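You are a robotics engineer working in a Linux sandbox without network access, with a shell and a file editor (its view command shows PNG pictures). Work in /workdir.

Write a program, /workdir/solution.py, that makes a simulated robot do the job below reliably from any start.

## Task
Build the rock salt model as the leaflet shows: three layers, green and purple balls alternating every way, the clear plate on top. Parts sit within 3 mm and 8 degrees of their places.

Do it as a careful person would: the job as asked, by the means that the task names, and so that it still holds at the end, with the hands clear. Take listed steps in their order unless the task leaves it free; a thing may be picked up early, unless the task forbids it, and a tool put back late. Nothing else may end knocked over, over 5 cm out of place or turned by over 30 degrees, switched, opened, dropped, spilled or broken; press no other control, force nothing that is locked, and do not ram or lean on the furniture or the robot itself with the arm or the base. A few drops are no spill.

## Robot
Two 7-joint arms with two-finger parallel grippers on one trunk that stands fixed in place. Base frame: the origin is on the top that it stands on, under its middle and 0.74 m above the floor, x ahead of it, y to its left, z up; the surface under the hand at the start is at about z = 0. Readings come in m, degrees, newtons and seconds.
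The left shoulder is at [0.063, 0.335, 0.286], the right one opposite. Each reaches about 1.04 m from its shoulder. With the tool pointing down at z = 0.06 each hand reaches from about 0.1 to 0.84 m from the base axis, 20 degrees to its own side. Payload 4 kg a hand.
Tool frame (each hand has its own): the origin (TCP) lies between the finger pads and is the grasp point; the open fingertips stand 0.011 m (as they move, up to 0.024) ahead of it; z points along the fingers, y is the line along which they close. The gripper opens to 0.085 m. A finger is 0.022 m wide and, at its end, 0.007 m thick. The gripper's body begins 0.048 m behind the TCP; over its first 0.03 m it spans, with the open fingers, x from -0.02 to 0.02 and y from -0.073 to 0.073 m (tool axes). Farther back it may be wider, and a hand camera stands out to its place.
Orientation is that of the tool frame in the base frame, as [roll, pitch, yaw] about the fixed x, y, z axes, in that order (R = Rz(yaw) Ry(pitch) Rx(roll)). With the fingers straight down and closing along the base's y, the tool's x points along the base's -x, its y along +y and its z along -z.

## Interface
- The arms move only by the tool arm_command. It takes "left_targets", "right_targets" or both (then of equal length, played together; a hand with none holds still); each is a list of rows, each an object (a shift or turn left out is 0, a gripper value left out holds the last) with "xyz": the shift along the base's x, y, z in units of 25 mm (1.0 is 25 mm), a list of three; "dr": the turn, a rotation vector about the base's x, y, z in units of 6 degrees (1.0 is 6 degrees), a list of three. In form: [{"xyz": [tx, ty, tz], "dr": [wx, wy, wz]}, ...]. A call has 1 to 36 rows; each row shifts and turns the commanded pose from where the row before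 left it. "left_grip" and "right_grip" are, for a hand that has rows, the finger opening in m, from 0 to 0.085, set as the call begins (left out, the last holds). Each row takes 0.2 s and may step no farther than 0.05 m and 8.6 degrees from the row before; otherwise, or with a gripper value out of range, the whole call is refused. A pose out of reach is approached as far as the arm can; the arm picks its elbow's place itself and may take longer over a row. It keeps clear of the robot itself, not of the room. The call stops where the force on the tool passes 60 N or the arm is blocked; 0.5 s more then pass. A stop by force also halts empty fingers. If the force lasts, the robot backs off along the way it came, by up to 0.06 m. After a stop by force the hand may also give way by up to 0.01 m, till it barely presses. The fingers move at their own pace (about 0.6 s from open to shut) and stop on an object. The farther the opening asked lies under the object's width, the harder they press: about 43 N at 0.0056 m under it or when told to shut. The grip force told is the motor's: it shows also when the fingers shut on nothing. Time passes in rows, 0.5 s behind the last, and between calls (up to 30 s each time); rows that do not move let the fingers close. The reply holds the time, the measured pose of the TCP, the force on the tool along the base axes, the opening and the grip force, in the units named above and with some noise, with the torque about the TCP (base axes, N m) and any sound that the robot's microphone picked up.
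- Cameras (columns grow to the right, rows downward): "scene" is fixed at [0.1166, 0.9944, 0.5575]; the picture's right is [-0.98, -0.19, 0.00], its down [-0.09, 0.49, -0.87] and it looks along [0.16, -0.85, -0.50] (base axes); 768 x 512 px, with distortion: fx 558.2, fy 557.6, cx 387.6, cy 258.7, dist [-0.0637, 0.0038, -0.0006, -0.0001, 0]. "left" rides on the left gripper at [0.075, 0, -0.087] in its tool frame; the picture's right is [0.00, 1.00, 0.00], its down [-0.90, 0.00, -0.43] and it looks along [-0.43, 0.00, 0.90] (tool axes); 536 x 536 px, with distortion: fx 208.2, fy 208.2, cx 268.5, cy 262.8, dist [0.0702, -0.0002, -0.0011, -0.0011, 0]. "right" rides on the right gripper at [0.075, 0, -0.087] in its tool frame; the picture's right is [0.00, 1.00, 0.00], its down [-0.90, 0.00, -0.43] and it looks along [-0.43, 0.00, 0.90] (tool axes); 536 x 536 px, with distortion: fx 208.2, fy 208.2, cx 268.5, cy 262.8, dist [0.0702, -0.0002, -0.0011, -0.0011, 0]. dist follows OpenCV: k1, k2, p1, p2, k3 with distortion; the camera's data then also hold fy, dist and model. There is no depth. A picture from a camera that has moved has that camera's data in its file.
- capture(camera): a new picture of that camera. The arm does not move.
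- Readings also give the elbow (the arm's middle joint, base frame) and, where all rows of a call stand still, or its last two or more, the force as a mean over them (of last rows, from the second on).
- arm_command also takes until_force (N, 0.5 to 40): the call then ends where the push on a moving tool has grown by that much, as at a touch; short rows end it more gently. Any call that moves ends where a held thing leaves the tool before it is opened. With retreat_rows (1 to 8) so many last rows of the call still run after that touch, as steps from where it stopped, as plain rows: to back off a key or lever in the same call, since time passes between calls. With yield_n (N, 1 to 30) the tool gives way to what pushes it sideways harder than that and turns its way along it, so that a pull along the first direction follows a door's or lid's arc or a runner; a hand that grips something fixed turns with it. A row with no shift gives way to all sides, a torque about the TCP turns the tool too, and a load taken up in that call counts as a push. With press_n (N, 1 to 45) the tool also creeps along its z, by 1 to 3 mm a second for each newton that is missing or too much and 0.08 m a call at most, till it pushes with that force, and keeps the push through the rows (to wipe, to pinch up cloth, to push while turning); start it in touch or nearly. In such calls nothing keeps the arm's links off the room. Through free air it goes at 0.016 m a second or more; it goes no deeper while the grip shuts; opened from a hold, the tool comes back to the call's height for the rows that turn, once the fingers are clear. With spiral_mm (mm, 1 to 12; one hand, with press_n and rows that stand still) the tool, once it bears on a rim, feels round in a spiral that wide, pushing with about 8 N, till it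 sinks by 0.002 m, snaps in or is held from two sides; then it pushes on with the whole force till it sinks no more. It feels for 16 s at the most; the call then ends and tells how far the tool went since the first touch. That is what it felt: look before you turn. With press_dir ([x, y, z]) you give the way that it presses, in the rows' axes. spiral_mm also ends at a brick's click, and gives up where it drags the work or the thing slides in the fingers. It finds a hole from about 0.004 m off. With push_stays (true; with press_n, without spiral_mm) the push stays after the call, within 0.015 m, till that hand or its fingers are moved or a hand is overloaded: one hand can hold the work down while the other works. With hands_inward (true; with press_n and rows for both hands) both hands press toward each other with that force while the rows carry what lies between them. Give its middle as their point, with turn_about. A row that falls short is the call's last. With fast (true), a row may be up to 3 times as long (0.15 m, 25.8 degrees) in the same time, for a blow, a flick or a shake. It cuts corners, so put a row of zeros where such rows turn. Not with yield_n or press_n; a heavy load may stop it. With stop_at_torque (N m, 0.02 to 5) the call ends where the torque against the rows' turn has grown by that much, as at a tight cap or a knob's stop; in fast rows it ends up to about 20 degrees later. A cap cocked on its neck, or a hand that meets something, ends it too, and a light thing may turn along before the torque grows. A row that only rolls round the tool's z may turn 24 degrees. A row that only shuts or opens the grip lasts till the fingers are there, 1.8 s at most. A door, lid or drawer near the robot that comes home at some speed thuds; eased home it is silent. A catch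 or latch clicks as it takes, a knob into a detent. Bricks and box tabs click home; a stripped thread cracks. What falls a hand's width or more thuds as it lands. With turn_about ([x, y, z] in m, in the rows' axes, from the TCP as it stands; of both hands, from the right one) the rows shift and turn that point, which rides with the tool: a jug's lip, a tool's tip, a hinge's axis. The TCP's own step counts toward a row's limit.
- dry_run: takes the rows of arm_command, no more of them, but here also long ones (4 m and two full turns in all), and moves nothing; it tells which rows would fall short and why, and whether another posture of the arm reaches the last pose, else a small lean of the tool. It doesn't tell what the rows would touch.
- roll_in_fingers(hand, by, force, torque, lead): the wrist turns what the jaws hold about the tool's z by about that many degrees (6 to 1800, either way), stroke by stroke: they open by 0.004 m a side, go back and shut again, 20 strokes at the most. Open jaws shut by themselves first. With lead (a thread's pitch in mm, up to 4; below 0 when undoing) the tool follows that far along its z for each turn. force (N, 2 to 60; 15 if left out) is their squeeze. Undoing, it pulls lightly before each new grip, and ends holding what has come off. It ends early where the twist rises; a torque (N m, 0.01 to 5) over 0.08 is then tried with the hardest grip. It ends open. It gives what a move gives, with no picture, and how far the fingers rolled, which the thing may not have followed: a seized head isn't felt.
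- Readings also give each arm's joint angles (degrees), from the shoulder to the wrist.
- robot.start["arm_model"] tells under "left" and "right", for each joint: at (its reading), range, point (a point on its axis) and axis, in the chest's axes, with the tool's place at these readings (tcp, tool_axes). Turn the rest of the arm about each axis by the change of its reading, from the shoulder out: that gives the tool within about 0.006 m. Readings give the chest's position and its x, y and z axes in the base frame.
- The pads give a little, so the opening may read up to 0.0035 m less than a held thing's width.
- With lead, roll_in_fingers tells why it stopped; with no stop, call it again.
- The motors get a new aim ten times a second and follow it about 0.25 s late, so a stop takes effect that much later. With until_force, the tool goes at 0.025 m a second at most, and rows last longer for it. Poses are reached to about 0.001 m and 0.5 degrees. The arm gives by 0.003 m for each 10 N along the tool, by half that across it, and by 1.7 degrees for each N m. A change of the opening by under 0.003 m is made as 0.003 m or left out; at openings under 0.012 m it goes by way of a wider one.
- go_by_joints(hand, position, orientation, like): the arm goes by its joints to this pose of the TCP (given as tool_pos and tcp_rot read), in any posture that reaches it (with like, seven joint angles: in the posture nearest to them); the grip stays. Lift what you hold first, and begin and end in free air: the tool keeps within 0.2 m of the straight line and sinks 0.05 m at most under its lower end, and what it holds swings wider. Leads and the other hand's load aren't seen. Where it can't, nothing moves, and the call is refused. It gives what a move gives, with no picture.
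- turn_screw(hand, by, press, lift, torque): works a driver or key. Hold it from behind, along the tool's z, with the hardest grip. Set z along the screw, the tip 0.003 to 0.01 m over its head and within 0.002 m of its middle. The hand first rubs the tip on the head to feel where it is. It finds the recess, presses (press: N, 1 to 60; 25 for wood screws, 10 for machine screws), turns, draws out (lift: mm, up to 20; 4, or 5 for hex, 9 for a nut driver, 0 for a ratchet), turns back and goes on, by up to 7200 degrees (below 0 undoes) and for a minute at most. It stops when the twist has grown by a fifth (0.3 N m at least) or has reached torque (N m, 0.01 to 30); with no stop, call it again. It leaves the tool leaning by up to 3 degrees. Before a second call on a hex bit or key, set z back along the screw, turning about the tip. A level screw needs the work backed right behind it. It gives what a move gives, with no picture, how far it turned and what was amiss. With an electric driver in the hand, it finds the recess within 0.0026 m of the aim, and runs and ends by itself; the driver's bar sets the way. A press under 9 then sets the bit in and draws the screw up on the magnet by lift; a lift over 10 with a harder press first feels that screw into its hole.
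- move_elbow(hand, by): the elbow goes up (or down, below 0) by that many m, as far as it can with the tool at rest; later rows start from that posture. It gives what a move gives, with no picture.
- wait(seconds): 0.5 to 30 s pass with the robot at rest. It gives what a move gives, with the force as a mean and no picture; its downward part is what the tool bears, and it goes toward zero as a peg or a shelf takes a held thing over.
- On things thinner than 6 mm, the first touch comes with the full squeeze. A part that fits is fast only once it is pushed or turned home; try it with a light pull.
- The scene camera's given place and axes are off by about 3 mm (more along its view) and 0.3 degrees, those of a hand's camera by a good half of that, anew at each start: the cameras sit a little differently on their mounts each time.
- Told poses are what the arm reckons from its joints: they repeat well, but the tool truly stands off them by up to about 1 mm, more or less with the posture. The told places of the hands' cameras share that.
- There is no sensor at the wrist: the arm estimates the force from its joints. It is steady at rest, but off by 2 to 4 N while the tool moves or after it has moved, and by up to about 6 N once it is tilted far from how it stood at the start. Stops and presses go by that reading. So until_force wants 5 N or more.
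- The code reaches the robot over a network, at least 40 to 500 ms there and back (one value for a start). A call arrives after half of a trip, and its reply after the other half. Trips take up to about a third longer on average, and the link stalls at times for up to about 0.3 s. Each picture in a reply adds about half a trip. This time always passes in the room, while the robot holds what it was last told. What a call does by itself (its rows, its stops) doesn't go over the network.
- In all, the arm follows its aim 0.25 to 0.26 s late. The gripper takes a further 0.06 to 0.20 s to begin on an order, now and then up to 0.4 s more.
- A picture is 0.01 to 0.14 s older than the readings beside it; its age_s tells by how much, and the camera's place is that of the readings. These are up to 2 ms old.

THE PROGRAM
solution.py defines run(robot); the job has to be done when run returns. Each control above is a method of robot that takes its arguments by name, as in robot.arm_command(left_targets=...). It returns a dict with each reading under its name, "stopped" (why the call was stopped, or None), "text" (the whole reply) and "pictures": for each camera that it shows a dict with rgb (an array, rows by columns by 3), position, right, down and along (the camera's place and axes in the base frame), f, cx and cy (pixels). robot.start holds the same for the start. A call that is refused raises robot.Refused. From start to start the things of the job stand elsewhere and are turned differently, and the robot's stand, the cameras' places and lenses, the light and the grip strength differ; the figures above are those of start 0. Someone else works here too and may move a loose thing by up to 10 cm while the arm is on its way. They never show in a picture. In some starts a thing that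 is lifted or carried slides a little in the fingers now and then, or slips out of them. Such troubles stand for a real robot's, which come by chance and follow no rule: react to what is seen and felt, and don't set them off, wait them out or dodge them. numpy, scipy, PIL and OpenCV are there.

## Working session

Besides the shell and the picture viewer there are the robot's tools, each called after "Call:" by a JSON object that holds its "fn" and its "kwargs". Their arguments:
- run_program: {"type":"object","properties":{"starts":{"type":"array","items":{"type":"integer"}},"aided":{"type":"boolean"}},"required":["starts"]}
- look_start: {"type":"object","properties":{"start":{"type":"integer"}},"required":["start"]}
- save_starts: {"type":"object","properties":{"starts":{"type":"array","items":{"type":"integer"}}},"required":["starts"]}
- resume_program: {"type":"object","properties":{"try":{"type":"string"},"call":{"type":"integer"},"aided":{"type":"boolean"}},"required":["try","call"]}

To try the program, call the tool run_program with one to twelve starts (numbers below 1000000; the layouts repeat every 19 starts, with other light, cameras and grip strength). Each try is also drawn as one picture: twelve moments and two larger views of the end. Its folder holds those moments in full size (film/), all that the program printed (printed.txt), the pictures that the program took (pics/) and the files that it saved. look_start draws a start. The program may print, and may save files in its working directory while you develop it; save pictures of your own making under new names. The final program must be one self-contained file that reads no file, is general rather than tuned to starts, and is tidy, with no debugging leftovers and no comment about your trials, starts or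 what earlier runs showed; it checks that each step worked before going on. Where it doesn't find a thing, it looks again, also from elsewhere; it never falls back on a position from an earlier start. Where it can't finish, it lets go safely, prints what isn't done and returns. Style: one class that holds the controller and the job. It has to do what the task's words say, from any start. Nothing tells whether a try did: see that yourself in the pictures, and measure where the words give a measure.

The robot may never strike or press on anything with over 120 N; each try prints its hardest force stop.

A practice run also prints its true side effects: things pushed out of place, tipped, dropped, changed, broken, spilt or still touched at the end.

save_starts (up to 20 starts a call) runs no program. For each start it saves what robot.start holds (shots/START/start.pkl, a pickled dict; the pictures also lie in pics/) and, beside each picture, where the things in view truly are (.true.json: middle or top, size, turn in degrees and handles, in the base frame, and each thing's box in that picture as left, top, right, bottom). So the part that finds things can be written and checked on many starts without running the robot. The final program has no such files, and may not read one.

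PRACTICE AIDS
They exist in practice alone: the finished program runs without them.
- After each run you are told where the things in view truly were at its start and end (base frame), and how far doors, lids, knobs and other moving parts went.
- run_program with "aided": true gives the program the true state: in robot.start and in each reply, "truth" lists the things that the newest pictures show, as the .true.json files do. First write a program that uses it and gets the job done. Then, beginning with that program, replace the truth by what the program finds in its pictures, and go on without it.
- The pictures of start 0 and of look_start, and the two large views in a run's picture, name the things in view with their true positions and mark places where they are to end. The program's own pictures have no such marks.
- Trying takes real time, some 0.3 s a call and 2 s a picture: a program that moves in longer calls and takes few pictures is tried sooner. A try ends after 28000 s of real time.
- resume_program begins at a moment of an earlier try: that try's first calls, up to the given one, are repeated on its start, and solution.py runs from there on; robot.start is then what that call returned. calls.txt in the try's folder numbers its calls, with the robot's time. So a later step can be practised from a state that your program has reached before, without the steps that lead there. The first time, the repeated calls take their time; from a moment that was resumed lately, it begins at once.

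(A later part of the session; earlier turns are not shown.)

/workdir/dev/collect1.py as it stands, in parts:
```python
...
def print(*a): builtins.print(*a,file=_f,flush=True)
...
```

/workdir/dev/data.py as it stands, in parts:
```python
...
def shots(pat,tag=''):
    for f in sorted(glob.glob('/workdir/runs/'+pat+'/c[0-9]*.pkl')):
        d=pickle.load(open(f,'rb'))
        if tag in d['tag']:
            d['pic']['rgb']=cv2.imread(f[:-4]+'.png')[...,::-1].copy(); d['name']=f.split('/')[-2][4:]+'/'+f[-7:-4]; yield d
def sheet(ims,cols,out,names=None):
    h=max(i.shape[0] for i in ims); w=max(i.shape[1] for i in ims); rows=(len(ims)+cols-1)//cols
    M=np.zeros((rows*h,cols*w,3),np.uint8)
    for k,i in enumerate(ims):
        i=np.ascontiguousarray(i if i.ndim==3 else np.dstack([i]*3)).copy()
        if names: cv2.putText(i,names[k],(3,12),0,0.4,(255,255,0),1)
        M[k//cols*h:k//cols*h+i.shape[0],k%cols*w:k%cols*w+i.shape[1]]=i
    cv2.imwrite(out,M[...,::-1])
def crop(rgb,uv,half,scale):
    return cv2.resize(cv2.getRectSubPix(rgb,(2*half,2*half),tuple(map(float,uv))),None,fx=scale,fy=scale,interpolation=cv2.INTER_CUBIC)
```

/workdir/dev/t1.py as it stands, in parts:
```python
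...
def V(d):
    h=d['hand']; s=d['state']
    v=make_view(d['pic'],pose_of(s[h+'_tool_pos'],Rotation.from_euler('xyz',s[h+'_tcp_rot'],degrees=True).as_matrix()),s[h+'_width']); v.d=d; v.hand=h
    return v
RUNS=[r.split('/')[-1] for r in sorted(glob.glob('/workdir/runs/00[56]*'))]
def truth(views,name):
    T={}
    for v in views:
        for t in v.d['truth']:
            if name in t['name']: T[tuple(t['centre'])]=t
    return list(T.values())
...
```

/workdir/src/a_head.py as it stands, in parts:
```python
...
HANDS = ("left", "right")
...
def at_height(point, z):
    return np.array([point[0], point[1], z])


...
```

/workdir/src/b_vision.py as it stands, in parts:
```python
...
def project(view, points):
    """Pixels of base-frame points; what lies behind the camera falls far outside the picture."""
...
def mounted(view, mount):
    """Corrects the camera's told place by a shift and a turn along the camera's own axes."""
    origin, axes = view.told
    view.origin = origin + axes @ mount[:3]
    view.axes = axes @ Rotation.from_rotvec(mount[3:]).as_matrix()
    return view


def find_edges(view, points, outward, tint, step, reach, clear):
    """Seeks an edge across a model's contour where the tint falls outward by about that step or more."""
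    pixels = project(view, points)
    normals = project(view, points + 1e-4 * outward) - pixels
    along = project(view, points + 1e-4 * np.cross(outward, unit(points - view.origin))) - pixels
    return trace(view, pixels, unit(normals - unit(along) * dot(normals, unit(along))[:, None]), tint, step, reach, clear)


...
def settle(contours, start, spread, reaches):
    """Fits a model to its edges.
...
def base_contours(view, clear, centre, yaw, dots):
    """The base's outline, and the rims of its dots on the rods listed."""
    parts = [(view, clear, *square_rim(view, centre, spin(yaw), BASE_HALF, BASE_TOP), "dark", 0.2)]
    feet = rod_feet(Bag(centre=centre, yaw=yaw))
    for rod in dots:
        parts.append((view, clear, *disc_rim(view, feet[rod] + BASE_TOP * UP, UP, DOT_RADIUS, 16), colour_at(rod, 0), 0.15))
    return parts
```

```bash
cd /workdir; cat src/b_vision.py
```

```text
# ---------------------------------------------------------------- pictures

def project(view, points):
    """Pixels of base-frame points; what lies behind the camera falls far outside the picture."""
    local = (points - view.origin) @ view.axes
    depth = np.maximum(local[..., 2], 1e-3)
    x, y = local[..., 0] / depth, local[..., 1] / depth
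    k1, k2, p1, p2, k3 = view.dist
    r2 = np.minimum(x * x + y * y, 6.0)
    radial = 1 + r2 * (k1 + r2 * (k2 + r2 * k3))
    bent = np.stack([x * radial + 2 * p1 * x * y + p2 * (r2 + 2 * x * x),
                     y * radial + 2 * p2 * x * y + p1 * (r2 + 2 * y * y)], -1)
    pixels = bent * np.diag(view.lens)[:2] + view.lens[:2, 2]
    return np.where(((local[..., 2] > 0.01) & (r2 < 6.0))[..., None], pixels, -1e4)


def rays(view, pixels):
    flat = cv2.undistortPointsIter(np.asarray(pixels, float).reshape(-1, 1, 2), view.lens, view.dist, None, None,
                                   (cv2.TERM_CRITERIA_COUNT, 20, 0))[:, 0]
    return unit(np.c_[flat, np.ones(len(flat))] @ view.axes.T)


def sample(image, pixels):
    """The picture's values at those pixels, zero outside it."""
    flat = pixels.reshape(-1, 2).astype(np.float32)
    padded = np.resize(flat, (len(flat) // 512 + 1, 512, 2))
    values = cv2.remap(image, padded, None, cv2.INTER_LINEAR)
    return values.reshape(-1, *image.shape[2:])[:len(flat)].reshape(pixels.shape[:-1] + image.shape[2:])


def outline(view, centre, radius, count=32):
    """Points on a sphere's rim as the camera sees it, and the outward directions there."""
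    sight = centre - view.origin
    sine = min(radius / np.linalg.norm(sight), 0.9)
    outward = ring(unit(sight), count) * np.sqrt(1 - sine ** 2) - unit(sight) * sine
    return centre + radius * outward, outward


def paint(view, canvas, points, value):
    """Fills the convex hull of the points as the camera sees it."""
    pixels = project(view, points)
    pixels = pixels[pixels[:, 0] > -5e3]
    if len(pixels) > 2:
        cv2.fillConvexPoly(canvas, cv2.convexHull(np.round(pixels * 8).astype(np.int32)), value, shift=3)


def paint_capsule(view, canvas, start, end, radius, value):
    stops = np.linspace(start, end, int(np.linalg.norm(end - start) / 0.05) + 2)
    rims = [outline(view, stop, radius, 20)[0] for stop in stops]
    for pair in zip(rims, rims[1:]):
        paint(view, canvas, np.vstack(pair), value)


def open_area(view, capsules=()):
    """The part of the picture that neither the hand nor these capsules hide."""
    clear = np.ones(view.image.shape[:2], np.uint8)
    clear[[0, 1, -2, -1]] = clear[:, [0, 1, -2, -1]] = 0
    for *centre, radius in gripper_spheres(view.width):
        if centre[2] > -0.09:
            centre = view.tool[:3] + tool_axes(view.tool) @ centre
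            paint(view, clear, outline(view, centre, radius + 0.0015, 12)[0], 0)
    clear[view.palm_row:] = 0
    for start, end, radius in capsules:
        paint_capsule(view, clear, start, end, radius, 0)
    return clear.astype(np.float32)


def make_view(picture, tool, width):
    """A hand camera's picture, with its colours reckoned against the table's."""
    left, _, right = np.linalg.svd(np.column_stack([picture["right"], picture["down"], picture["along"]]))
    view = Bag(origin=np.array(picture["position"], float), axes=left @ right, tool=tool, width=width,
               dist=np.array(picture["dist"], float),
               lens=np.array([[picture["f"], 0, picture["cx"]], [0, picture["fy"], picture["cy"]], [0, 0, 1.0]]),
               image=cv2.GaussianBlur(picture["rgb"].astype(np.float32), (0, 0), 0.7))
    view.told = view.origin, view.axes
    view.palm_row = int(project(view, tool[:3] + tool_axes(tool) @ [0.02, 0, -0.055])[1])
    view.clear = open_area(view)
    logs = np.log(view.image + 8)
    shades = np.dstack([logs[..., 1] - logs[..., 0], logs[..., 2] - logs[..., 1], logs.mean(2)])
    grid = np.argwhere(view.clear[::6, ::6] > 0) * 6
    sights = rays(view, grid[:, ::-1])
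    ground = view.origin + sights * (view.origin[2] / np.maximum(-sights[:, 2:], 1e-3))
    bare = (np.abs(ground[:, :2] - [0.27, 0.02]) < [0.25, 0.54]).all(1)
    seen = shades[tuple(grid[bare if bare.sum() > 200 else ...].T)]
    seen = seen[seen[:, 2] >= np.percentile(seen[:, 2], 35)]
    greener, bluer, lighter = np.moveaxis(shades - np.median(seen, 0), 2, 0)
    view.tint = {"green": np.minimum(greener, (greener - bluer) / 2),
                 "purple": np.minimum((bluer - greener) / 2, 0.25 - greener),
                 "dark": -lighter, "pale": bluer + greener, "wood": -greener - 0.15 * bluer}
    return view


def mounted(view, mount):
    """Corrects the camera's told place by a shift and a turn along the camera's own axes."""
    origin, axes = view.told
    view.origin = origin + axes @ mount[:3]
    view.axes = axes @ Rotation.from_rotvec(mount[3:]).as_matrix()
    return view


def find_edges(view, points, outward, tint, step, reach, clear):
    """Seeks an edge across a model's contour where the tint falls outward by about that step or more."""
    pixels = project(view, points)
    normals = project(view, points + 1e-4 * outward) - pixels
    along = project(view, points + 1e-4 * np.cross(outward, unit(points - view.origin))) - pixels
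    return trace(view, pixels, unit(normals - unit(along) * dot(normals, unit(along))[:, None]), tint, step, reach, clear)


def trace(view, pixels, normals, tint, step, reach, clear):
    offsets = np.arange(-reach - 2, reach + 2.25, 0.5)
    lines = pixels[:, None] + normals[:, None] * offsets[:, None]
    colours, tints, free = sample(view.image, lines), sample(view.tint[tint], lines), sample(clear, lines) > 0.99
    slope = np.linalg.norm(colours[:, 5:-3] - colours[:, 3:-5], axis=2)
    fall = np.clip((tints[:, :-8] - tints[:, 8:]) / step, 0, 1)
    peak = np.pad((slope[:, 1:-1] >= slope[:, :-2]) & (slope[:, 1:-1] >= slope[:, 2:]), ((0, 0), (1, 1)))
    score = np.sqrt(slope) * fall * peak * free[:, :-8] * free[:, 8:] * (1 - 0.4 * (offsets[4:-4] / reach) ** 2)
    rows, best = np.arange(len(pixels)), np.clip(score.argmax(1), 1, score.shape[1] - 2)
    before, here, after = (slope[rows, best + k] for k in (-1, 0, 1))
    offset = offsets[4:-4][best] + 0.25 * (before - after) / np.minimum(before - 2 * here + after, -1e-6)
    found = (score[rows, best] > 0) & (fall[rows, best] > 0.5) & (here > 2.5)
    return Bag(pixels=pixels + normals * np.where(found, offset, 0)[:, None], normals=normals, found=found,
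               exposed=free[:, len(offsets) // 2 - 4:len(offsets) // 2 + 5].all(1))


def misfit(view, points, edges):
    """How far, in pixels, the found edges lie outside the model's contour."""
    return dot(edges.pixels - project(view, points), edges.normals)[edges.found]


def settle(contours, start, spread, reaches):
    """Fits a model to its edges.

    contours(parameters) lists (view, clear area, points, outward directions, tint, step), and
    spread is how far each parameter may plausibly lie from its start. Returns the parameters,
    their uncertainty, and the share of the exposed contour that agrees with them.
    """
    start, spread = np.asarray(start, float), np.asarray(spread, float)
    scaled = np.zeros(len(start))
    for reach in reaches:
        edges = [find_edges(view, points, outward, tint, step, reach, clear)
                 for view, clear, points, outward, tint, step in contours(start + scaled * spread)]

        def errors(x):
            parts = contours(start + x * spread)
            return np.concatenate([misfit(part[0], part[2], e) for part, e in zip(parts, edges)])

        for _ in range(4):
            now = errors(scaled)
            slopes = np.column_stack([(errors(scaled + 1e-3 * e) - now) / 1e-3 for e in np.eye(len(start))])
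            weights = 1 / (1 + (now / max(0.35, reach / 6)) ** 2) / 0.7 ** 2
            normal = slopes.T @ (slopes * weights[:, None]) + np.eye(len(start))
            scaled = scaled - np.linalg.solve(normal, slopes.T @ (now * weights) + scaled)
    agreeing = np.sum(np.abs(errors(scaled)) < 0.8)
    return Bag(x=start + scaled * spread, sigma=np.sqrt(np.diag(np.linalg.inv(normal))) * spread, count=agreeing,
               share=agreeing / max(sum((e.exposed | e.found).sum() for e in edges), 1))


def square_rim(view, centre, axes, half, thick, count=22):
    """The outline of a square slab whose underside has that centre, as the camera sees it."""
    points, outward = [], []
    for normal in level(np.arange(4) * 90.0) @ axes.T:
        side = np.cross(axes[:, 2], normal)
        middle = centre + normal * half + axes[:, 2] * thick
        if dot(view.origin - middle, normal) > 0:
            middle = middle - axes[:, 2] * thick
        points.append(middle + side * np.linspace(-0.88, 0.88, count)[:, None] * half)
        sight = np.cross(side, middle - view.origin)
        outward.append(np.tile(unit(sight) * np.sign(dot(sight, normal)), (count, 1)))
    return np.vstack(points), np.vstack(outward)


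def disc_rim(view, centre, axis, radius, count):
    """The rim of a flat disc, with outward directions square to the line of sight."""
    spokes = ring(axis, count)
    points = centre + spokes * radius
    outward = unit(np.cross(np.cross(axis, spokes), points - view.origin))
    return points, outward * np.sign(dot(outward, spokes))[:, None]


# ---------------------------------------------------------------- flat things

def chart(views, z, shade, area=AREA, cell=0.003):
    """A map of the plane at height z: shade(view) averaged over the views, and how well each cell is seen."""
    xs, ys = np.arange(*area[:, 0], cell), np.arange(*area[:, 1], cell)
    points = np.stack([*np.meshgrid(xs, ys, indexing="ij"), np.full((len(xs), len(ys)), z)], -1)
    total, weight = np.zeros(points.shape[:2]), np.zeros(points.shape[:2])
    for view in views:
        pixels = project(view, points)
        steep = sample(view.clear, pixels) * unit(view.origin - points)[..., 2] ** 4
        total += steep * sample(shade(view).astype(np.float32), pixels)
        weight += steep
    return Bag(value=total / np.maximum(weight, 1e-6), seen=np.minimum(weight / 0.03, 1), points=points, cell=cell)


def match_shape(plan, regions, size, yaws):
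    """Scores a shape at each cell of a map. regions(u, v) lists (gain, mask) in the shape's own axes."""
    ticks = np.arange(-int(size / plan.cell), int(size / plan.cell) + 1) * plan.cell
    offsets = np.stack([*np.meshgrid(ticks, ticks, indexing="ij"), np.zeros((len(ticks),) * 2)], -1)
    layers = np.dstack([plan.value * plan.seen, plan.seen]).astype(np.float32)
    best, turn = np.full(plan.value.shape, -1.0), np.zeros(plan.value.shape)
    for yaw in yaws:
        score, cover = 0.0, 1.0
        for gain, mask in regions(offsets @ level(yaw), offsets @ level(yaw + 90.0)):
            means = cv2.filter2D(layers, -1, (mask / mask.sum()).astype(np.float32), borderType=cv2.BORDER_CONSTANT)
            score = score + gain * means[..., 0] / np.maximum(means[..., 1], 0.05)
            cover = np.minimum(cover, means[..., 1])
        score = score * np.minimum(cover / 0.5, 1)
        turn, best = np.where(score > best, yaw, turn), np.maximum(score, best)
    return best, turn


def best_places(plan, score, turn, least, spacing, count):
    places, score = [], score.copy()
    while len(places) < count and score.max() > least:
        cell = np.unravel_index(score.argmax(), score.shape)
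        places.append(Bag(centre=at_height(plan.points[cell], 0.0), yaw=float(turn[cell]), score=score[cell]))
        score[apart(plan.points, plan.points[cell]) < spacing] = -1
    return places


def slab_regions(half_u, half_v, inner, outer):
    def regions(u, v):
        beyond = np.maximum(np.abs(u) - half_u, np.abs(v) - half_v)
        return [(1, (beyond < 0) & (beyond > -inner)), (-1, (beyond > 0) & (beyond < outer))]
    return regions


def around(point, size):
    return np.array([point[:2] - size, point[:2] + size])


def spot_leaflet(views):
    """The middle of the leaflet's lower edge; yaw is the bearing that it leans away to."""
    def regions(u, v):
        wide = np.abs(v) < LEAFLET_HALF
        ends = (np.abs(v) > LEAFLET_HALF) & (np.abs(v) < LEAFLET_HALF + 0.03) & (u > 0) & (u < 0.015)
        return [(1, wide & (u > 0) & (u < 0.015)), (-0.7, wide & (u < 0) & (u > -0.015)), (-0.3, ends)]

    plan = chart(views, 0.004, lambda v: np.clip(v.tint["pale"] / 0.2, 0, 1) * (v.tint["dark"] < 0.7))
    places = best_places(plan, *match_shape(plan, regions, 0.25, np.arange(-40.0, 41, 2)), 0.3, 1.0, 1)
    return places[0] if places else None


def spot_boards(views, area=AREA):
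    plan = chart(views, BOARD_TOP, lambda v: np.clip((v.tint["wood"] - 0.04) / 0.1, 0, 1), area)
    score, turn = match_shape(plan, slab_regions(*BOARD_HALF, 0.02, 0.012), 0.12, np.arange(0.0, 180, 3))
    return best_places(plan, score, turn, 0.45, 0.1, 2)


def spot_bases(views, area=AREA):
    plan = chart(views, BASE_TOP, lambda v: np.clip(v.tint["dark"], -0.5, 1.6) - 3 * np.clip(v.tint["wood"], 0, 0.3), area)
    score, turn = match_shape(plan, slab_regions(BASE_HALF, BASE_HALF, 0.015, 0.015), 0.12, np.arange(0.0, 90, 4))
    return best_places(plan, score, turn, 0.15, 0.04, 5)


def spot_plates(views, area=AREA):
    plan = chart(views, PLATE_THICK, lambda v: np.clip(v.tint["pale"] / 0.25, 0, 1), area, 0.002)
    score, turn = match_shape(plan, slab_regions(PLATE_HALF, PLATE_HALF, 0.014, 0.012), 0.07, np.arange(0.0, 90, 6))
    plan = chart(views, KNOB_TOP * 0.7, lambda v: np.clip(v.tint["dark"], -0.5, 1.5), area, 0.002)
    knob, _ = match_shape(plan, slab_regions(0.006, 0.006, 0.006, 0.0)
                          if False else lambda u, v: [(1, np.hypot(u, v) < 0.007), (-1, np.abs(np.hypot(u, v) - 0.024) < 0.006)],
                          0.035, [0.0])
    return best_places(plan, score * np.clip(knob / 0.6, 0, 1), turn, 0.25, 0.04, 4)


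def base_contours(view, clear, centre, yaw, dots):
    """The base's outline, and the rims of its dots on the rods listed."""
    parts = [(view, clear, *square_rim(view, centre, spin(yaw), BASE_HALF, BASE_TOP), "dark", 0.2)]
    feet = rod_feet(Bag(centre=centre, yaw=yaw))
    for rod in dots:
        parts.append((view, clear, *disc_rim(view, feet[rod] + BASE_TOP * UP, UP, DOT_RADIUS, 16), colour_at(rod, 0), 0.15))
    return parts
```

```bash
cd /workdir; cat dev/motion.py; cat dev/t1.py; cat dev/data.py; cat dev/collect1.py | tail -120
```

```text
from types import SimpleNamespace as Bag

import cv2
import numpy as np
from scipy.optimize import least_squares
from scipy.spatial.transform import Rotation

HANDS = ("left", "right")
SIDE = {"left": 1.0, "right": -1.0}
UP = np.array([0.0, 0.0, 1.0])
FLIP = np.diag([1.0, -1.0, -1.0])


def unit(v):
    return v / np.maximum(np.linalg.norm(v, axis=-1, keepdims=True), 1e-12)


def wrap(angle, period=360.0):
    return (angle + period / 2) % period - period / 2


def bearing(v):
    return np.degrees(np.arctan2(v[..., 1], v[..., 0]))


def level(angle):
    a = np.radians(angle)
    return np.stack([np.cos(a), np.sin(a), np.zeros_like(a)], -1)


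def make_pose(point, heading, lean=0.0, roll=0.0):
    return np.array([*point, heading, lean, roll], float)


def tool_axes(pose):
    angles = pose[..., [3, 5, 4]] * [1, 1, -1]
    return Rotation.from_euler("ZXY", angles, degrees=True).as_matrix() @ FLIP


def pose_of(point, axes):
    heading, roll, lean = Rotation.from_matrix(axes @ FLIP).as_euler("ZXY", degrees=True)
    return make_pose(point, heading, -lean, roll)


def line(a, b, step=0.035, turn=7.0):
    n = max(np.linalg.norm(b[:3] - a[:3]) / step, np.linalg.norm(b[3:] - a[3:]) / turn, 1)
    return np.linspace(a, b, int(np.ceil(n)) + 1)


class M:
    def __init__(self, robot):
        self.robot = robot
        self.state = robot.start
        self.arm = {}
        self.n=0
        for hand in HANDS:
            model = robot.start["arm_model"][hand]
            points = np.array(model["point"]) + robot.start["chest position"]
            tcp = np.array(model["tcp"]) + robot.start["chest position"]
            links = np.linalg.norm(np.diff([points[1], points[3], points[5], tcp], axis=0), axis=1)
            self.arm[hand] = Bag(shoulder=np.r_[points[0, :2], points[1, 2]], links=links,
                                 twist_sign=np.sign(np.dot(model["axis"][6], np.array(model["tool_axes"])[2])))

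    def pose(self, hand):
        axes = Rotation.from_euler("xyz", self.state[hand + "_tcp_rot"], degrees=True).as_matrix()
        return pose_of(self.state[hand + "_tool_pos"], axes)

    def posture(self, hand, poses):
        arm = self.arm[hand]
        upper, fore, tool = arm.links
        axes = tool_axes(poses)
        wrist = poses[:, :3] - tool * axes[:, :, 2]
        span = wrist - arm.shoulder
        d = np.linalg.norm(span, axis=1)
        normal = unit(np.cross(UP, span))
        along = np.clip((upper ** 2 - fore ** 2 + d ** 2) / (2 * d), -upper, upper)
        elbow = arm.shoulder + unit(span) * along[:, None] + np.cross(unit(span), normal) * np.sqrt(upper ** 2 - along ** 2)[:, None]
        forearm = unit(wrist - elbow)
        hinge = unit(np.cross(forearm, axes[:, :, 2]))

        def angle(a, b, about):
            return np.degrees(np.arctan2(np.sum(np.cross(a, b) * about, 1), np.sum(a * b, 1)))
        return Bag(wrist=wrist, elbow=elbow, span=d, roll=angle(normal, hinge, forearm),
                   bend=angle(forearm, axes[:, :, 2], hinge), twist=angle(-hinge, axes[:, :, 1], axes[:, :, 2]))

    def swing(self, hand, a, b):
        arm = self.arm[hand]
        ends = np.array([a, b])
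        span = ends[:, :3] - arm.links[2] * tool_axes(ends)[:, :, 2] - arm.shoulder
        azimuth, radius = bearing(span), np.linalg.norm(span[:, :2], axis=1)
        path = np.linspace(a, b, 60)
        wrist = arm.shoulder + level(np.linspace(*azimuth, 60)) * np.linspace(*radius, 60)[:, None]
        path[:, :2] = (wrist + arm.links[2] * tool_axes(path)[:, :, 2])[:, :2]
        n = len(path) * max(np.linalg.norm(np.diff(path[:, :3], axis=0), axis=1).max() / 0.04, np.linalg.norm(b[3:] - a[3:]) / 60 / 7.5)
        t = np.linspace(0, 59, int(n) + 2)
        return np.array([np.interp(t, np.arange(60), c) for c in path.T]).T

    def follow(self, hand, path, grip=None, still=0, **options):
        turns = Rotation.from_matrix(tool_axes(path))
        shifts = np.diff(path[:, :3], axis=0) / 0.025
        spins = (turns[1:] * turns[:-1].inv()).as_rotvec(degrees=True) / 6
        rows = [{"xyz": s.tolist(), "dr": w.tolist()} for s, w in zip(shifts, spins)]
        rows += [{"xyz": [0.0, 0.0, 0.0]}] * still
        if grip is not None:
            options[hand + "_grip"] = float(grip)
        for i in range(0, len(rows), 36):
            self.state = o = self.robot.arm_command(**{hand + "_targets": rows[i:i + 36]}, **options)
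            if o["stopped"]: break
        e=self.pose(hand)-path[-1]; e[3]=wrap(e[3]); q=self.posture(hand,path[-1:])
        print(hand[0],np.round(path[-1],3),'err',np.round(e[:3]*1000,1),np.round(e[3:],1),'F',o[hand+'_force'],'w',o[hand+'_width'],o[hand+'_grip_force'],'J',np.round(o[hand+'_joint angles']).astype(int),np.round([q.roll[0],q.bend[0],q.twist[0]]),'de',np.round(o[hand+'_elbow']-q.elbow[0],2),o['stopped'])
        return not o["stopped"]

    def go(self, hand, goal, **k):
        here=self.pose(hand); goal=goal.copy(); goal[3]=here[3]+wrap(goal[3]-here[3])
        return self.follow(hand,line(here,goal,k.pop('step',0.035)),**k)

    def travel(self, hand, goal, z=0.25, **k):
        here=self.pose(hand); best=None
        real=self.state[hand+'_joint angles'][6]*self.arm[hand].twist_sign
        for t in (-360,0,360):
            g=goal.copy(); g[3]=here[3]+wrap(goal[3]-here[3])+t
            a=here.copy(); a[2]=max(a[2],z); b=g.copy(); b[2]=max(b[2],z)
            path=np.vstack([line(here,a)[:-1],self.swing(hand,a,b),line(b,g)[1:]])
            tw=np.unwrap(self.posture(hand,path).twist[::-1],period=360)[-1]
            if best is None or abs(tw-real)<best[0]: best=(abs(tw-real),path)
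        return self.follow(hand,best[1],**k)

    def cap(self,hand,tag=''):
        import pickle
        o=self.robot.capture(camera=hand); self.n+=1
        pic=dict(o['pictures'][hand]); rgb=pic.pop('rgb')
        cv2.imwrite(f'c{self.n:03d}.png',rgb[...,::-1])
        pickle.dump(dict(pic=pic,hand=hand,tag=tag,truth=o.get('truth'),state={k:v for k,v in self.state.items() if k not in('pictures','truth')}),open(f'c{self.n:03d}.pkl','wb'))
        return o
import sys,time,glob; sys.path.insert(0,'/workdir/dev')
from data import *
exec(open('/workdir/src/a_head.py').read()+open('/workdir/src/b_vision.py').read())
np.set_printoptions(precision=2,suppress=True,linewidth=200)
def V(d):
    h=d['hand']; s=d['state']
    v=make_view(d['pic'],pose_of(s[h+'_tool_pos'],Rotation.from_euler('xyz',s[h+'_tcp_rot'],degrees=True).as_matrix()),s[h+'_width']); v.d=d; v.hand=h
    return v
RUNS=[r.split('/')[-1] for r in sorted(glob.glob('/workdir/runs/00[56]*'))]
def truth(views,name):
    T={}
    for v in views:
        for t in v.d['truth']:
            if name in t['name']: T[tuple(t['centre'])]=t
    return list(T.values())
if __name__=='__main__':
  ims=[]
  for r in RUNS:
    t0=time.time(); vs=[V(d) for d in shots(r,'survey')]; L=r[4:]+' %.1fs'%(time.time()-t0)
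    def err(p,name,per,off=0):
        T=truth(vs,name)
        if not T: return '(none %.2f)'%p.score
        t=min(T,key=lambda t:apart(p.centre,np.array(t['centre']))); c=np.array(t['centre'])
        if name=='leaflet': c=c-level(t['yaw']+90.)*LEAFLET_DEPTH/2; off=90
        return '(%.2f %.0fmm %.0f)'%(p.score,1000*apart(p.centre,c),wrap(p.yaw-t['yaw']-off,per))
    t0=time.time()
    p=spot_leaflet(vs); L+=' leaf '+(err(p,'leaflet',360) if p else '-')
    L+=' boards '+' '.join(err(p,'peg board',180) for p in spot_boards(vs))
    L+=' base '+' '.join(err(p,'lattice',90) for p in spot_bases(vs)[:3])
    L+=' plate '+' '.join(err(p,'plate',90) for p in spot_plates(vs))
    print(L,'%.1fs'%(time.time()-t0))
  v=vs[1]; w=V(list(shots(r,'hover'))[0])
  sheet([(x.image*(0.5+0.5*x.clear[...,None])+np.array([60,0,0])*(1-x.clear[...,None])).clip(0,255).astype(np.uint8) for x in (v,w)],2,'/workdir/dev/a.png')
import glob,pickle,cv2,numpy as np
def shots(pat,tag=''):
    for f in sorted(glob.glob('/workdir/runs/'+pat+'/c[0-9]*.pkl')):
        d=pickle.load(open(f,'rb'))
        if tag in d['tag']:
            d['pic']['rgb']=cv2.imread(f[:-4]+'.png')[...,::-1].copy(); d['name']=f.split('/')[-2][4:]+'/'+f[-7:-4]; yield d
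def sheet(ims,cols,out,names=None):
    h=max(i.shape[0] for i in ims); w=max(i.shape[1] for i in ims); rows=(len(ims)+cols-1)//cols
    M=np.zeros((rows*h,cols*w,3),np.uint8)
    for k,i in enumerate(ims):
        i=np.ascontiguousarray(i if i.ndim==3 else np.dstack([i]*3)).copy()
        if names: cv2.putText(i,names[k],(3,12),0,0.4,(255,255,0),1)
        M[k//cols*h:k//cols*h+i.shape[0],k%cols*w:k%cols*w+i.shape[1]]=i
    cv2.imwrite(out,M[...,::-1])
def crop(rgb,uv,half,scale):
    return cv2.resize(cv2.getRectSubPix(rgb,(2*half,2*half),tuple(map(float,uv))),None,fx=scale,fy=scale,interpolation=cv2.INTER_CUBIC)


class M:
    def __init__(self, robot):
        self.robot = robot
        self.state = robot.start
        self.arm = {}
        self.n=0
        for hand in HANDS:
            model = robot.start["arm_model"][hand]
            points = np.array(model["point"]) + robot.start["chest position"]
            tcp = np.array(model["tcp"]) + robot.start["chest position"]
            links = np.linalg.norm(np.diff([points[1], points[3], points[5], tcp], axis=0), axis=1)
            self.arm[hand] = Bag(shoulder=np.r_[points[0, :2], points[1, 2]], links=links,
                                 twist_sign=np.sign(np.dot(model["axis"][6], np.array(model["tool_axes"])[2])))

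    def pose(self, hand):
        axes = Rotation.from_euler("xyz", self.state[hand + "_tcp_rot"], degrees=True).as_matrix()
        return pose_of(self.state[hand + "_tool_pos"], axes)

    def posture(self, hand, poses):
        arm = self.arm[hand]
        upper, fore, tool = arm.links
        axes = tool_axes(poses)
        wrist = poses[:, :3] - tool * axes[:, :, 2]
        span = wrist - arm.shoulder
        d = np.linalg.norm(span, axis=1)
        normal = unit(np.cross(UP, span))
        along = np.clip((upper ** 2 - fore ** 2 + d ** 2) / (2 * d), -upper, upper)
        elbow = arm.shoulder + unit(span) * along[:, None] + np.cross(unit(span), normal) * np.sqrt(upper ** 2 - along ** 2)[:, None]
        forearm = unit(wrist - elbow)
        hinge = unit(np.cross(forearm, axes[:, :, 2]))

        def angle(a, b, about):
            return np.degrees(np.arctan2(np.sum(np.cross(a, b) * about, 1), np.sum(a * b, 1)))
        return Bag(wrist=wrist, elbow=elbow, span=d, roll=angle(normal, hinge, forearm),
                   bend=angle(forearm, axes[:, :, 2], hinge), twist=angle(-hinge, axes[:, :, 1], axes[:, :, 2]))

    def swing(self, hand, a, b):
        arm = self.arm[hand]
        ends = np.array([a, b])
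        span = ends[:, :3] - arm.links[2] * tool_axes(ends)[:, :, 2] - arm.shoulder
        azimuth, radius = bearing(span), np.linalg.norm(span[:, :2], axis=1)
        path = np.linspace(a, b, 60)
        wrist = arm.shoulder + level(np.linspace(*azimuth, 60)) * np.linspace(*radius, 60)[:, None]
        path[:, :2] = (wrist + arm.links[2] * tool_axes(path)[:, :, 2])[:, :2]
        n = len(path) * max(np.linalg.norm(np.diff(path[:, :3], axis=0), axis=1).max() / 0.04, np.linalg.norm(b[3:] - a[3:]) / 60 / 7.5)
        t = np.linspace(0, 59, int(n) + 2)
        return np.array([np.interp(t, np.arange(60), c) for c in path.T]).T

    def follow(self, hand, path, grip=None, still=0, **options):
        turns = Rotation.from_matrix(tool_axes(path))
        shifts = np.diff(path[:, :3], axis=0) / 0.025
        spins = (turns[1:] * turns[:-1].inv()).as_rotvec(degrees=True) / 6
        rows = [{"xyz": s.tolist(), "dr": w.tolist()} for s, w in zip(shifts, spins)]
        rows += [{"xyz": [0.0, 0.0, 0.0]}] * still
        if grip is not None:
            options[hand + "_grip"] = float(grip)
        for i in range(0, len(rows), 36):
            self.state = o = self.robot.arm_command(**{hand + "_targets": rows[i:i + 36]}, **options)
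            if o["stopped"]: break
        e=self.pose(hand)-path[-1]; e[3]=wrap(e[3]); q=self.posture(hand,path[-1:])
        print(hand[0],np.round(path[-1],3),'err',np.round(e[:3]*1000,1),np.round(e[3:],1),'F',o[hand+'_force'],'w',o[hand+'_width'],o[hand+'_grip_force'],'J',np.round(o[hand+'_joint angles']).astype(int),np.round([q.roll[0],q.bend[0],q.twist[0]]),'de',np.round(o[hand+'_elbow']-q.elbow[0],2),o['stopped'])
        return not o["stopped"]

    def go(self, hand, goal, **k):
        here=self.pose(hand); goal=goal.copy(); goal[3]=here[3]+wrap(goal[3]-here[3])
        return self.follow(hand,line(here,goal,k.pop('step',0.035)),**k)

    def travel(self, hand, goal, z=0.25, **k):
        here=self.pose(hand); best=None
        real=self.state[hand+'_joint angles'][6]*self.arm[hand].twist_sign
        for t in (-360,0,360):
            g=goal.copy(); g[3]=here[3]+wrap(goal[3]-here[3])+t
            a=here.copy(); a[2]=max(a[2],z); b=g.copy(); b[2]=max(b[2],z)
            path=np.vstack([line(here,a)[:-1],self.swing(hand,a,b),line(b,g)[1:]])
            tw=np.unwrap(self.posture(hand,path).twist[::-1],period=360)[-1]
            if best is None or abs(tw-real)<best[0]: best=(abs(tw-real),path)
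        return self.follow(hand,best[1],**k)

    def cap(self,hand,tag=''):
        import pickle
        o=self.robot.capture(camera=hand); self.n+=1
        pic=dict(o['pictures'][hand]); rgb=pic.pop('rgb')
        cv2.imwrite(f'c{self.n:03d}.png',rgb[...,::-1])
        pickle.dump(dict(pic=pic,hand=hand,tag=tag,truth=o.get('truth'),state={k:v for k,v in self.state.items() if k not in('pictures','truth')}),open(f'c{self.n:03d}.pkl','wb'))
        return o
_f=open("log.txt","w")
import builtins
def print(*a): builtins.print(*a,file=_f,flush=True)
def run(robot):
    np.set_printoptions(suppress=True,linewidth=250)
    m=M(robot); T={}
    def note(o):
        for t in o.get('truth') or []: T[(t['name'],tuple(np.round(t['centre'],2)))]=t
    note(robot.start)
    park=lambda h: m.travel(h,make_pose([0.39,0.56*SIDE[h],0.34],35*SIDE[h]),z=0.32)
    for h in sorted(HANDS,key=lambda h:-abs(m.pose(h)[1])): park(h)
    for h in HANDS:
        s=SIDE[h]
        for x,y,psi in [(0.30,0.47,110),(0.33,0.27,0),(0.28,0.10,-100)]:
            m.travel(h,make_pose([x,y*s,0.33],psi*s),z=0.32); note(m.cap(h,'survey'))
        base=[t for t in T.values() if t['name']=='lattice base']
        if base:
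            c=np.array(base[-1]['centre']); az=bearing(c-m.arm[h].shoulder)
            for d in (-120,0,120):
                m.travel(h,make_pose([c[0],c[1],0.24],az+d*s),z=0.24); note(m.cap(h,'calib'))
        k=0
        for t in list(T.values()):
            c=np.array(t['centre']); r=np.linalg.norm((c-m.arm[h].shoulder)[:2])
            if c[1]*s<0 or r<0.24 or r>0.62: continue
            if t['name']=='top plate' or ('ball' in t['name'] and (t['tilt']>20 or (k:=k+1)<2)):
                az=bearing(c-m.arm[h].shoulder)
                if base and np.linalg.norm((c-base[-1]['centre'])[:2])<0.115: continue
                psi=90*np.sign(c[1]-base[-1]['centre'][1]) if base else 90*s
                if abs(wrap(psi-az))>150: psi=az+150*np.sign(wrap(psi-az))
                m.travel(h,make_pose([c[0],c[1],0.24],psi),z=0.24,grip=0.048); note(m.cap(h,'above '+t['name']))
                m.go(h,make_pose([c[0],c[1],0.10],psi)); note(m.cap(h,'hover '+t['name']))
        m.travel(h,make_pose([0.39,0.56*s,0.34],35*s),z=0.32)
    o=robot.dry_run(left_targets=[{'xyz':[0,-8,0]},{'xyz':[-8,0,-12]},{'dr':[0,0,28]}]); print({k:v for k,v in o.items() if k!='truth'})
```

View /workdir/start0/pics/000_scene.png

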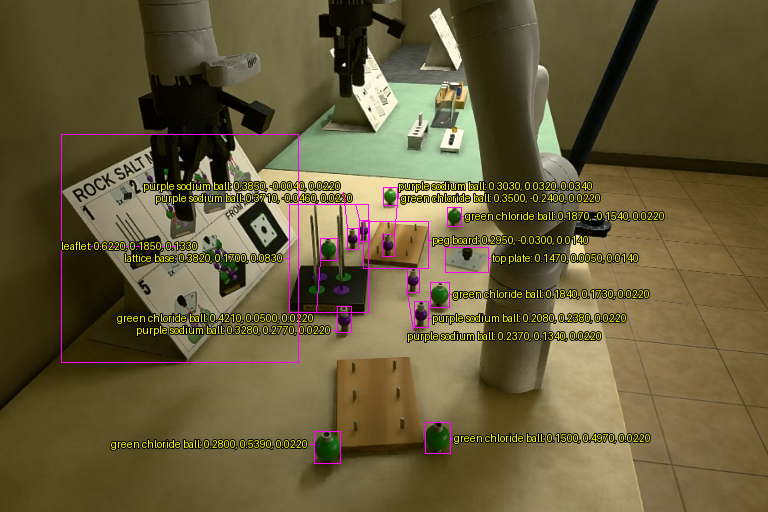

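```bash
cd /workdir; cat > dev/t2.py <<'E'
exec(open('/workdir/dev/t1.py').read().split("if __name__")[0])
ds=list(shots('006_start3'))
print([ (d['name'][-3:],d['tag']) for d in ds])
for t in ds[0]['truth'][:6]: print(t)
sheet([d['pic']['rgb'] for d in ds if d['tag'] in('survey',)],3,'/workdir/dev/a.png')
E
python dev/t2.py; ls runs/004_start0 runs/006_start3
```

```text
[('001', 'survey'), ('002', 'survey'), ('003', 'survey'), ('004', 'calib'), ('005', 'calib'), ('006', 'calib'), ('007', 'above purple sodium ball'), ('008', 'hover purple sodium ball'), ('009', 'survey'), ('010', 'survey'), ('011', 'survey'), ('012', 'calib'), ('013', 'calib'), ('014', 'calib'), ('015', 'above green chloride ball'), ('016', 'hover green chloride ball'), ('017', 'above green chloride ball'), ('018', 'hover green chloride ball'), ('019', 'above top plate'), ('020', 'hover top plate')]
{'name': 'lattice base', 'centre': [0.359, 0.066, 0.083], 'size': [0.13, 0.13, 0.166], 'yaw': 173.0, 'tilt': 0, 'foot_top_z': [0.0, 0.166]}
{'name': 'green chloride ball', 'centre': [0.207, -0.075, 0.022], 'size': [0.032, 0.032, 0.044], 'yaw': 110.0, 'tilt': 0, 'foot_top_z': [0.0, 0.044]}
{'name': 'purple sodium ball', 'centre': [0.221, -0.212, 0.022], 'size': [0.022, 0.022, 0.044], 'yaw': -11.0, 'tilt': 0, 'foot_top_z': [0.0, 0.044]}
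{'name': 'green chloride ball', 'centre': [0.196, -0.131, 0.022], 'size': [0.032, 0.032, 0.044], 'yaw': 6.0, 'tilt': 0, 'foot_top_z': [0.0, 0.044]}
{'name': 'purple sodium ball', 'centre': [0.394, -0.152, 0.022], 'size': [0.022, 0.022, 0.044], 'yaw': 60.0, 'tilt': 0, 'foot_top_z': [0.0, 0.044]}
{'name': 'purple sodium ball', 'centre': [0.182, -0.204, 0.022], 'size': [0.022, 0.022, 0.044], 'yaw': -112.0, 'tilt': 0, 'foot_top_z': [0.0, 0.044]}
runs/004_start0:
calls.txt
cap001.pkl
cap002.pkl
cap003.pkl
cap004.pkl
cap005.pkl
cap006.pkl
cap007.pkl
cap008.pkl
cap009.pkl
cap010.pkl
cap011.pkl
cap012.pkl
cap013.pkl
cap014.pkl
cap015.pkl
cap016.pkl
cap017.pkl
cap018.pkl
cap019.pkl
cap020.pkl
cap021.pkl
cap022.pkl
cap023.pkl
cap024.pkl
cap025.pkl
cap026.pkl
cap027.pkl
cap028.pkl
film
film.png
pics
printed.txt
solution.py

runs/006_start3:
c001.pkl
c001.png
c002.pkl
c002.png
c003.pkl
c003.png
c004.pkl
c004.png
c005.pkl
c005.png
c006.pkl
c006.png
c007.pkl
c007.png
c008.pkl
c008.png
c009.pkl
c009.png
c010.pkl
c010.png
c011.pkl
c011.png
c012.pkl
c012.png
c013.pkl
c013.png
c014.pkl
c014.png
c015.pkl
c015.png
c016.pkl
c016.png
c017.pkl
c017.png
c018.pkl
c018.png
c019.pkl
c019.png
c020.pkl
c020.png
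calls.txt
film
film.png
log.txt
pics
printed.txt
solution.py
```

View /workdir/dev/a.png

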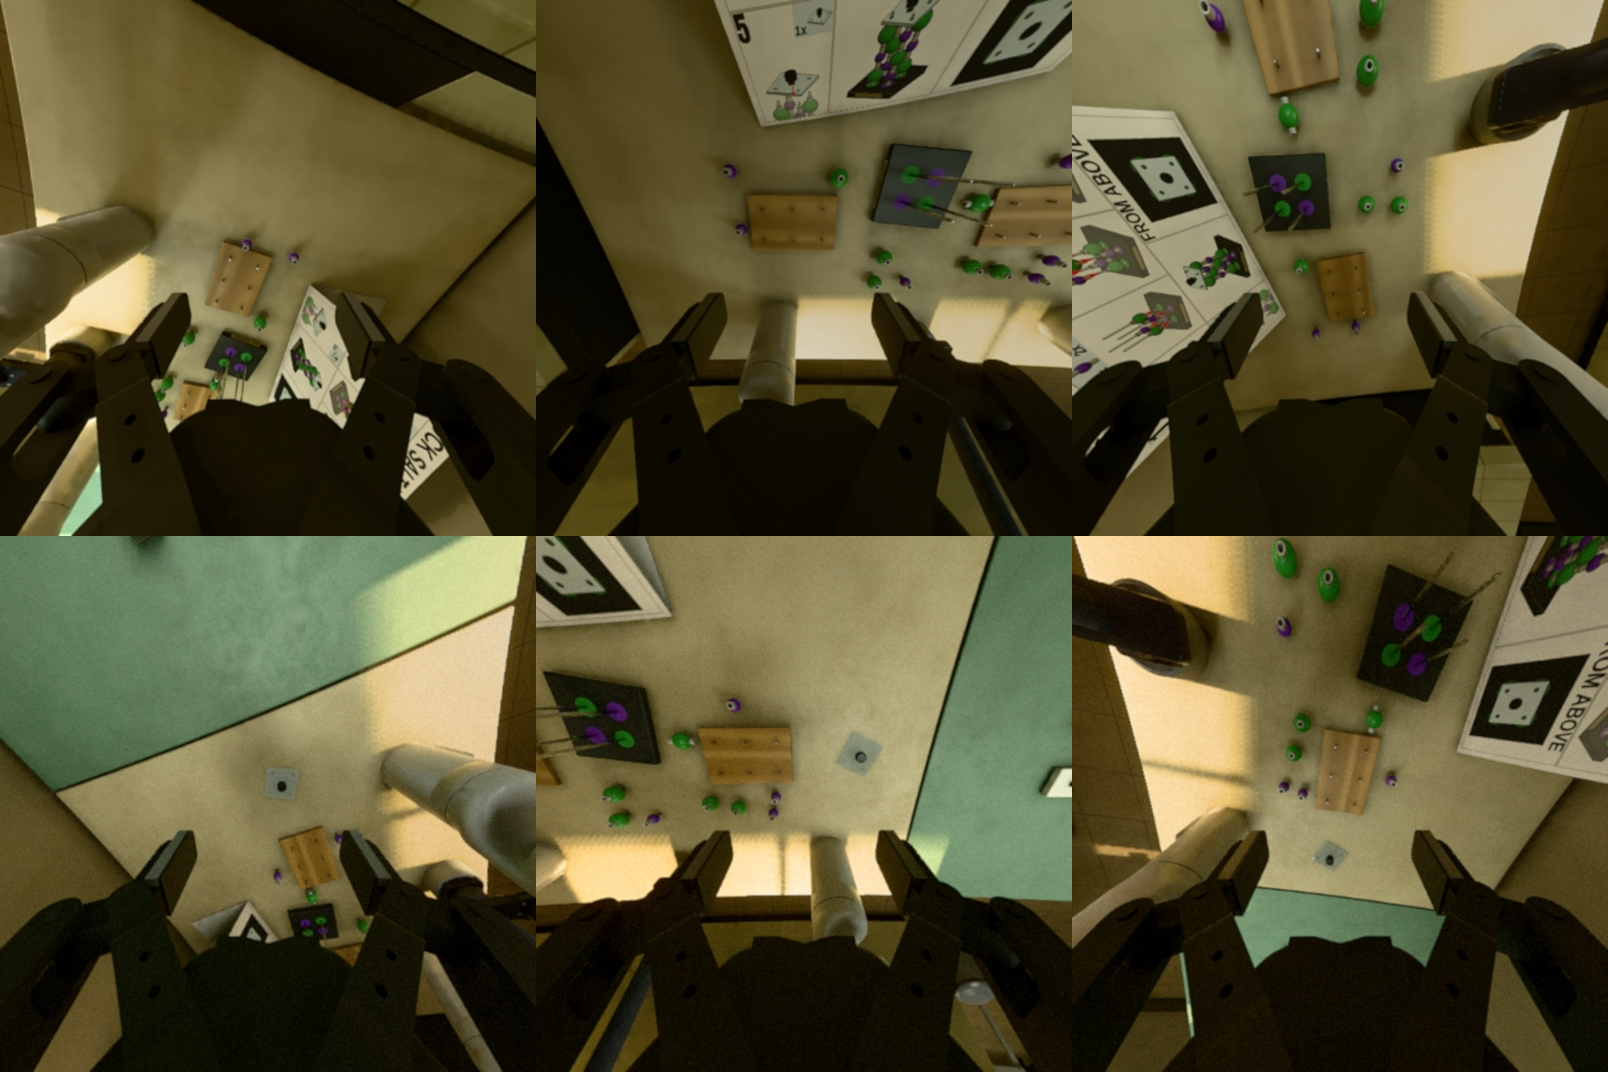

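```bash
cd /workdir; cat > dev/t2.py <<'E'
exec(open('/workdir/dev/t1.py').read().split("if __name__")[0])
ims=[]
for r in RUNS:
  allv=[V(d) for d in shots(r,'calib')]
  for h in HANDS:
    vs=[v for v in allv if v.hand==h]
    if not vs: continue
    T=truth(vs,'lattice')[-1]; c=np.array(T['centre']); c[2]=0
    def contours(x):
        return [p for v in vs for p in base_contours(mounted(v,x[3:]),v.clear,at_height(x,0),x[2],range(4))]
    t0=time.time()
    f=settle(contours,np.r_[c[:2]+[0.003,-0.003],T['yaw']+3,np.zeros(6)],[.01,.01,5,.002,.002,.003,.004,.004,.004],(8,4,2))
    print(r[4:],h[0],len(vs),'err',1000*(f.x[:2]-c[:2]),'%.1f'%(f.x[2]-T['yaw']),'mount',f.x[3:6]*1000,np.degrees(f.x[6:]),'sig',f.sigma[:2]*1000,f.sigma[3:6]*1000,f.count,'%.2f %.1fs'%(f.share,time.time()-t0))
    if len(ims)<6 and h=='right':
        v=vs[1]; uv=project(v,at_height(f.x,0.01)); S=4; H=64
        im=crop(v.d['pic']['rgb'],uv,H,S)
        for p in base_contours(mounted(v,f.x[3:]),v.clear,at_height(f.x,0),f.x[2],range(4)):
            e=find_edges(p[0],*p[2:],2,p[1])
            for q,qq,ok in zip(project(v,p[2]),e.pixels,e.found):
                cv2.circle(im,tuple(np.round((q-uv+H)*S-.5).astype(int)),1,(255,0,0),-1)
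                if ok: cv2.circle(im,tuple(np.round((qq-uv+H)*S-.5).astype(int)),1,(255,255,0),-1)
        ims.append(im)
sheet(ims,3,'/workdir/dev/a.png')
E
python dev/t2.py
```

```text
start1 l 3 err [0.57 0.01] 0.1 mount [ 0.28  2.17 -0.98] [-0.21  0.08  0.03] sig [0.11 0.09] [1.03 1.02 0.41] 358 0.79 0.3s
start1 r 3 err [-0.54  1.08] 0.4 mount [-0.29 -0.15 -4.69] [-0.   -0.07 -0.03] sig [0.11 0.09] [1.05 1.02 0.43] 374 0.82 0.3s
start0 l 3 err [0.33 0.05] -0.2 mount [ 0.83  0.49 -6.08] [-0.11  0.07  0.01] sig [0.09 0.09] [1.04 1.03 0.4 ] 385 0.84 0.3s
start0 r 3 err [ 0.98 -0.04] -0.2 mount [ 0.96 -0.36 -3.03] [0.06 0.08 0.01] sig [0.09 0.09] [1.03 1.02 0.37] 392 0.86 0.3s
start10 l 3 err [-0.4   0.55] -0.1 mount [ 0.66  0.72 -1.68] [-0.13  0.1   0.03] sig [0.09 0.08] [1.02 1.01 0.36] 392 0.86 0.3s
start10 r 3 err [-1.14  0.59] 0.2 mount [-0.33  1.64 -4.15] [-0.15 -0.05 -0.02] sig [0.09 0.09] [1.03 1.02 0.39] 399 0.88 0.3s
start11 l 3 err [ 0.32 -0.97] 0.2 mount [ 1.14  1.27 -3.8 ] [-0.16  0.12  0.04] sig [0.1  0.09] [1.03 1.02 0.41] 383 0.84 0.3s
start11 r 3 err [-0.95 -0.47] 0.2 mount [ 0.82  0.67 -0.6 ] [-0.1   0.   -0.02] sig [0.09 0.09] [1.03 1.01 0.4 ] 388 0.85 0.3s
start12 l 3 err [0.03 0.47] 0.5 mount [ 0.92  1.32 -2.29] [-0.11  0.04  0.  ] sig [0.1 0.1] [1.03 1.03 0.42] 346 0.76 0.3s
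start12 r 3 err [1.75 1.08] 0.3 mount [ 0.7   1.11 -0.62] [-0.16  0.06  0.01] sig [0.09 0.1 ] [1.03 1.02 0.43] 361 0.79 0.3s
start13 l 3 err [-0.27  0.47] 0.5 mount [-1.17 -0.13 -5.82] [-0.05 -0.07 -0.01] sig [0.09 0.09] [1.04 1.03 0.4 ] 404 0.89 0.3s
start13 r 3 err [0.27 0.59] 0.4 mount [-0.37  2.95 -5.09] [-0.22  0.03  0.01] sig [0.09 0.09] [1.04 1.03 0.38] 371 0.81 0.3s
start15 l 3 err [ 0.72 -0.48] -0.1 mount [-0.85  0.98 -0.26] [-0.09 -0.03 -0.01] sig [0.1  0.09] [1.03 1.02 0.39] 376 0.82 0.3s
start15 r 3 err [-0.18  1.03] 0.2 mount [ 0.69 -0.49 -4.68] [-0.02  0.01 -0.02] sig [0.1  0.09] [1.03 1.02 0.42] 400 0.88 0.3s
start16 l 3 err [0.24 1.58] -0.5 mount [-0.27  1.06 -4.36] [-0.09 -0.03 -0.02] sig [0.1  0.09] [1.03 1.03 0.39] 369 0.81 0.3s
start16 r 3 err [1.89 0.21] -0.6 mount [-0.19 -0.57 -8.28] [-0.02 -0.01 -0.03] sig [0.1  0.09] [1.05 1.03 0.42] 391 0.86 0.3s
start18 l 3 err [-1.83  0.68] 0.4 mount [ 0.95  0.87 -6.42] [-0.1   0.07  0.02] sig [0.09 0.09] [1.04 1.03 0.39] 393 0.86 0.3s
start18 r 3 err [0.15 1.55] 0.5 mount [ 1.13  0.24 -4.85] [-0.01  0.06  0.  ] sig [0.09 0.09] [1.04 1.03 0.38] 392 0.86 0.3s
start2 l 3 err [ 1.33 -0.69] -0.1 mount [-1.27  0.69 -5.2 ] [-0.1  -0.11 -0.04] sig [0.1  0.09] [1.04 1.03 0.4 ] 366 0.80 0.3s
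start2 r 3 err [0.21 0.03] -0.0 mount [-1.01  1.87 -3.74] [-0.17 -0.07 -0.02] sig [0.11 0.09] [1.04 1.03 0.41] 364 0.80 0.3s
start3 l 3 err [-1.15  0.2 ] 0.3 mount [ 2.88  1.57 -5.41] [-0.15  0.22  0.04] sig [0.09 0.09] [1.04 1.02 0.39] 406 0.89 0.3s
start3 r 3 err [-0.27  1.18] 0.4 mount [ 0.61  0.17 -6.41] [-0.17  0.08  0.02] sig [0.09 0.09] [1.04 1.02 0.41] 422 0.93 0.3s
start5 l 3 err [ 0.52 -0.  ] -0.1 mount [-0.59  0.6  -1.71] [-0.03 -0.03 -0.02] sig [0.14 0.2 ] [0.99 1.01 0.45] 295 0.65 0.3s
start5 r 3 err [-0.99 -1.  ] 0.0 mount [ 0.69  1.66 -5.54] [-0.09  0.05  0.01] sig [0.09 0.09] [1.04 1.03 0.38] 389 0.85 0.3s
start9 l 3 err [0.63 0.32] -0.0 mount [-0.53  2.01 -4.82] [-0.22  0.01  0.01] sig [0.1  0.09] [1.04 1.03 0.43] 369 0.81 0.3s
start9 r 3 err [ 1.98 -0.69] 0.2 mount [-0.27  0.99 -4.88] [-0.14 -0.02 -0.01] sig [0.11 0.1 ] [1.04 1.03 0.46] 355 0.78 0.3s
```

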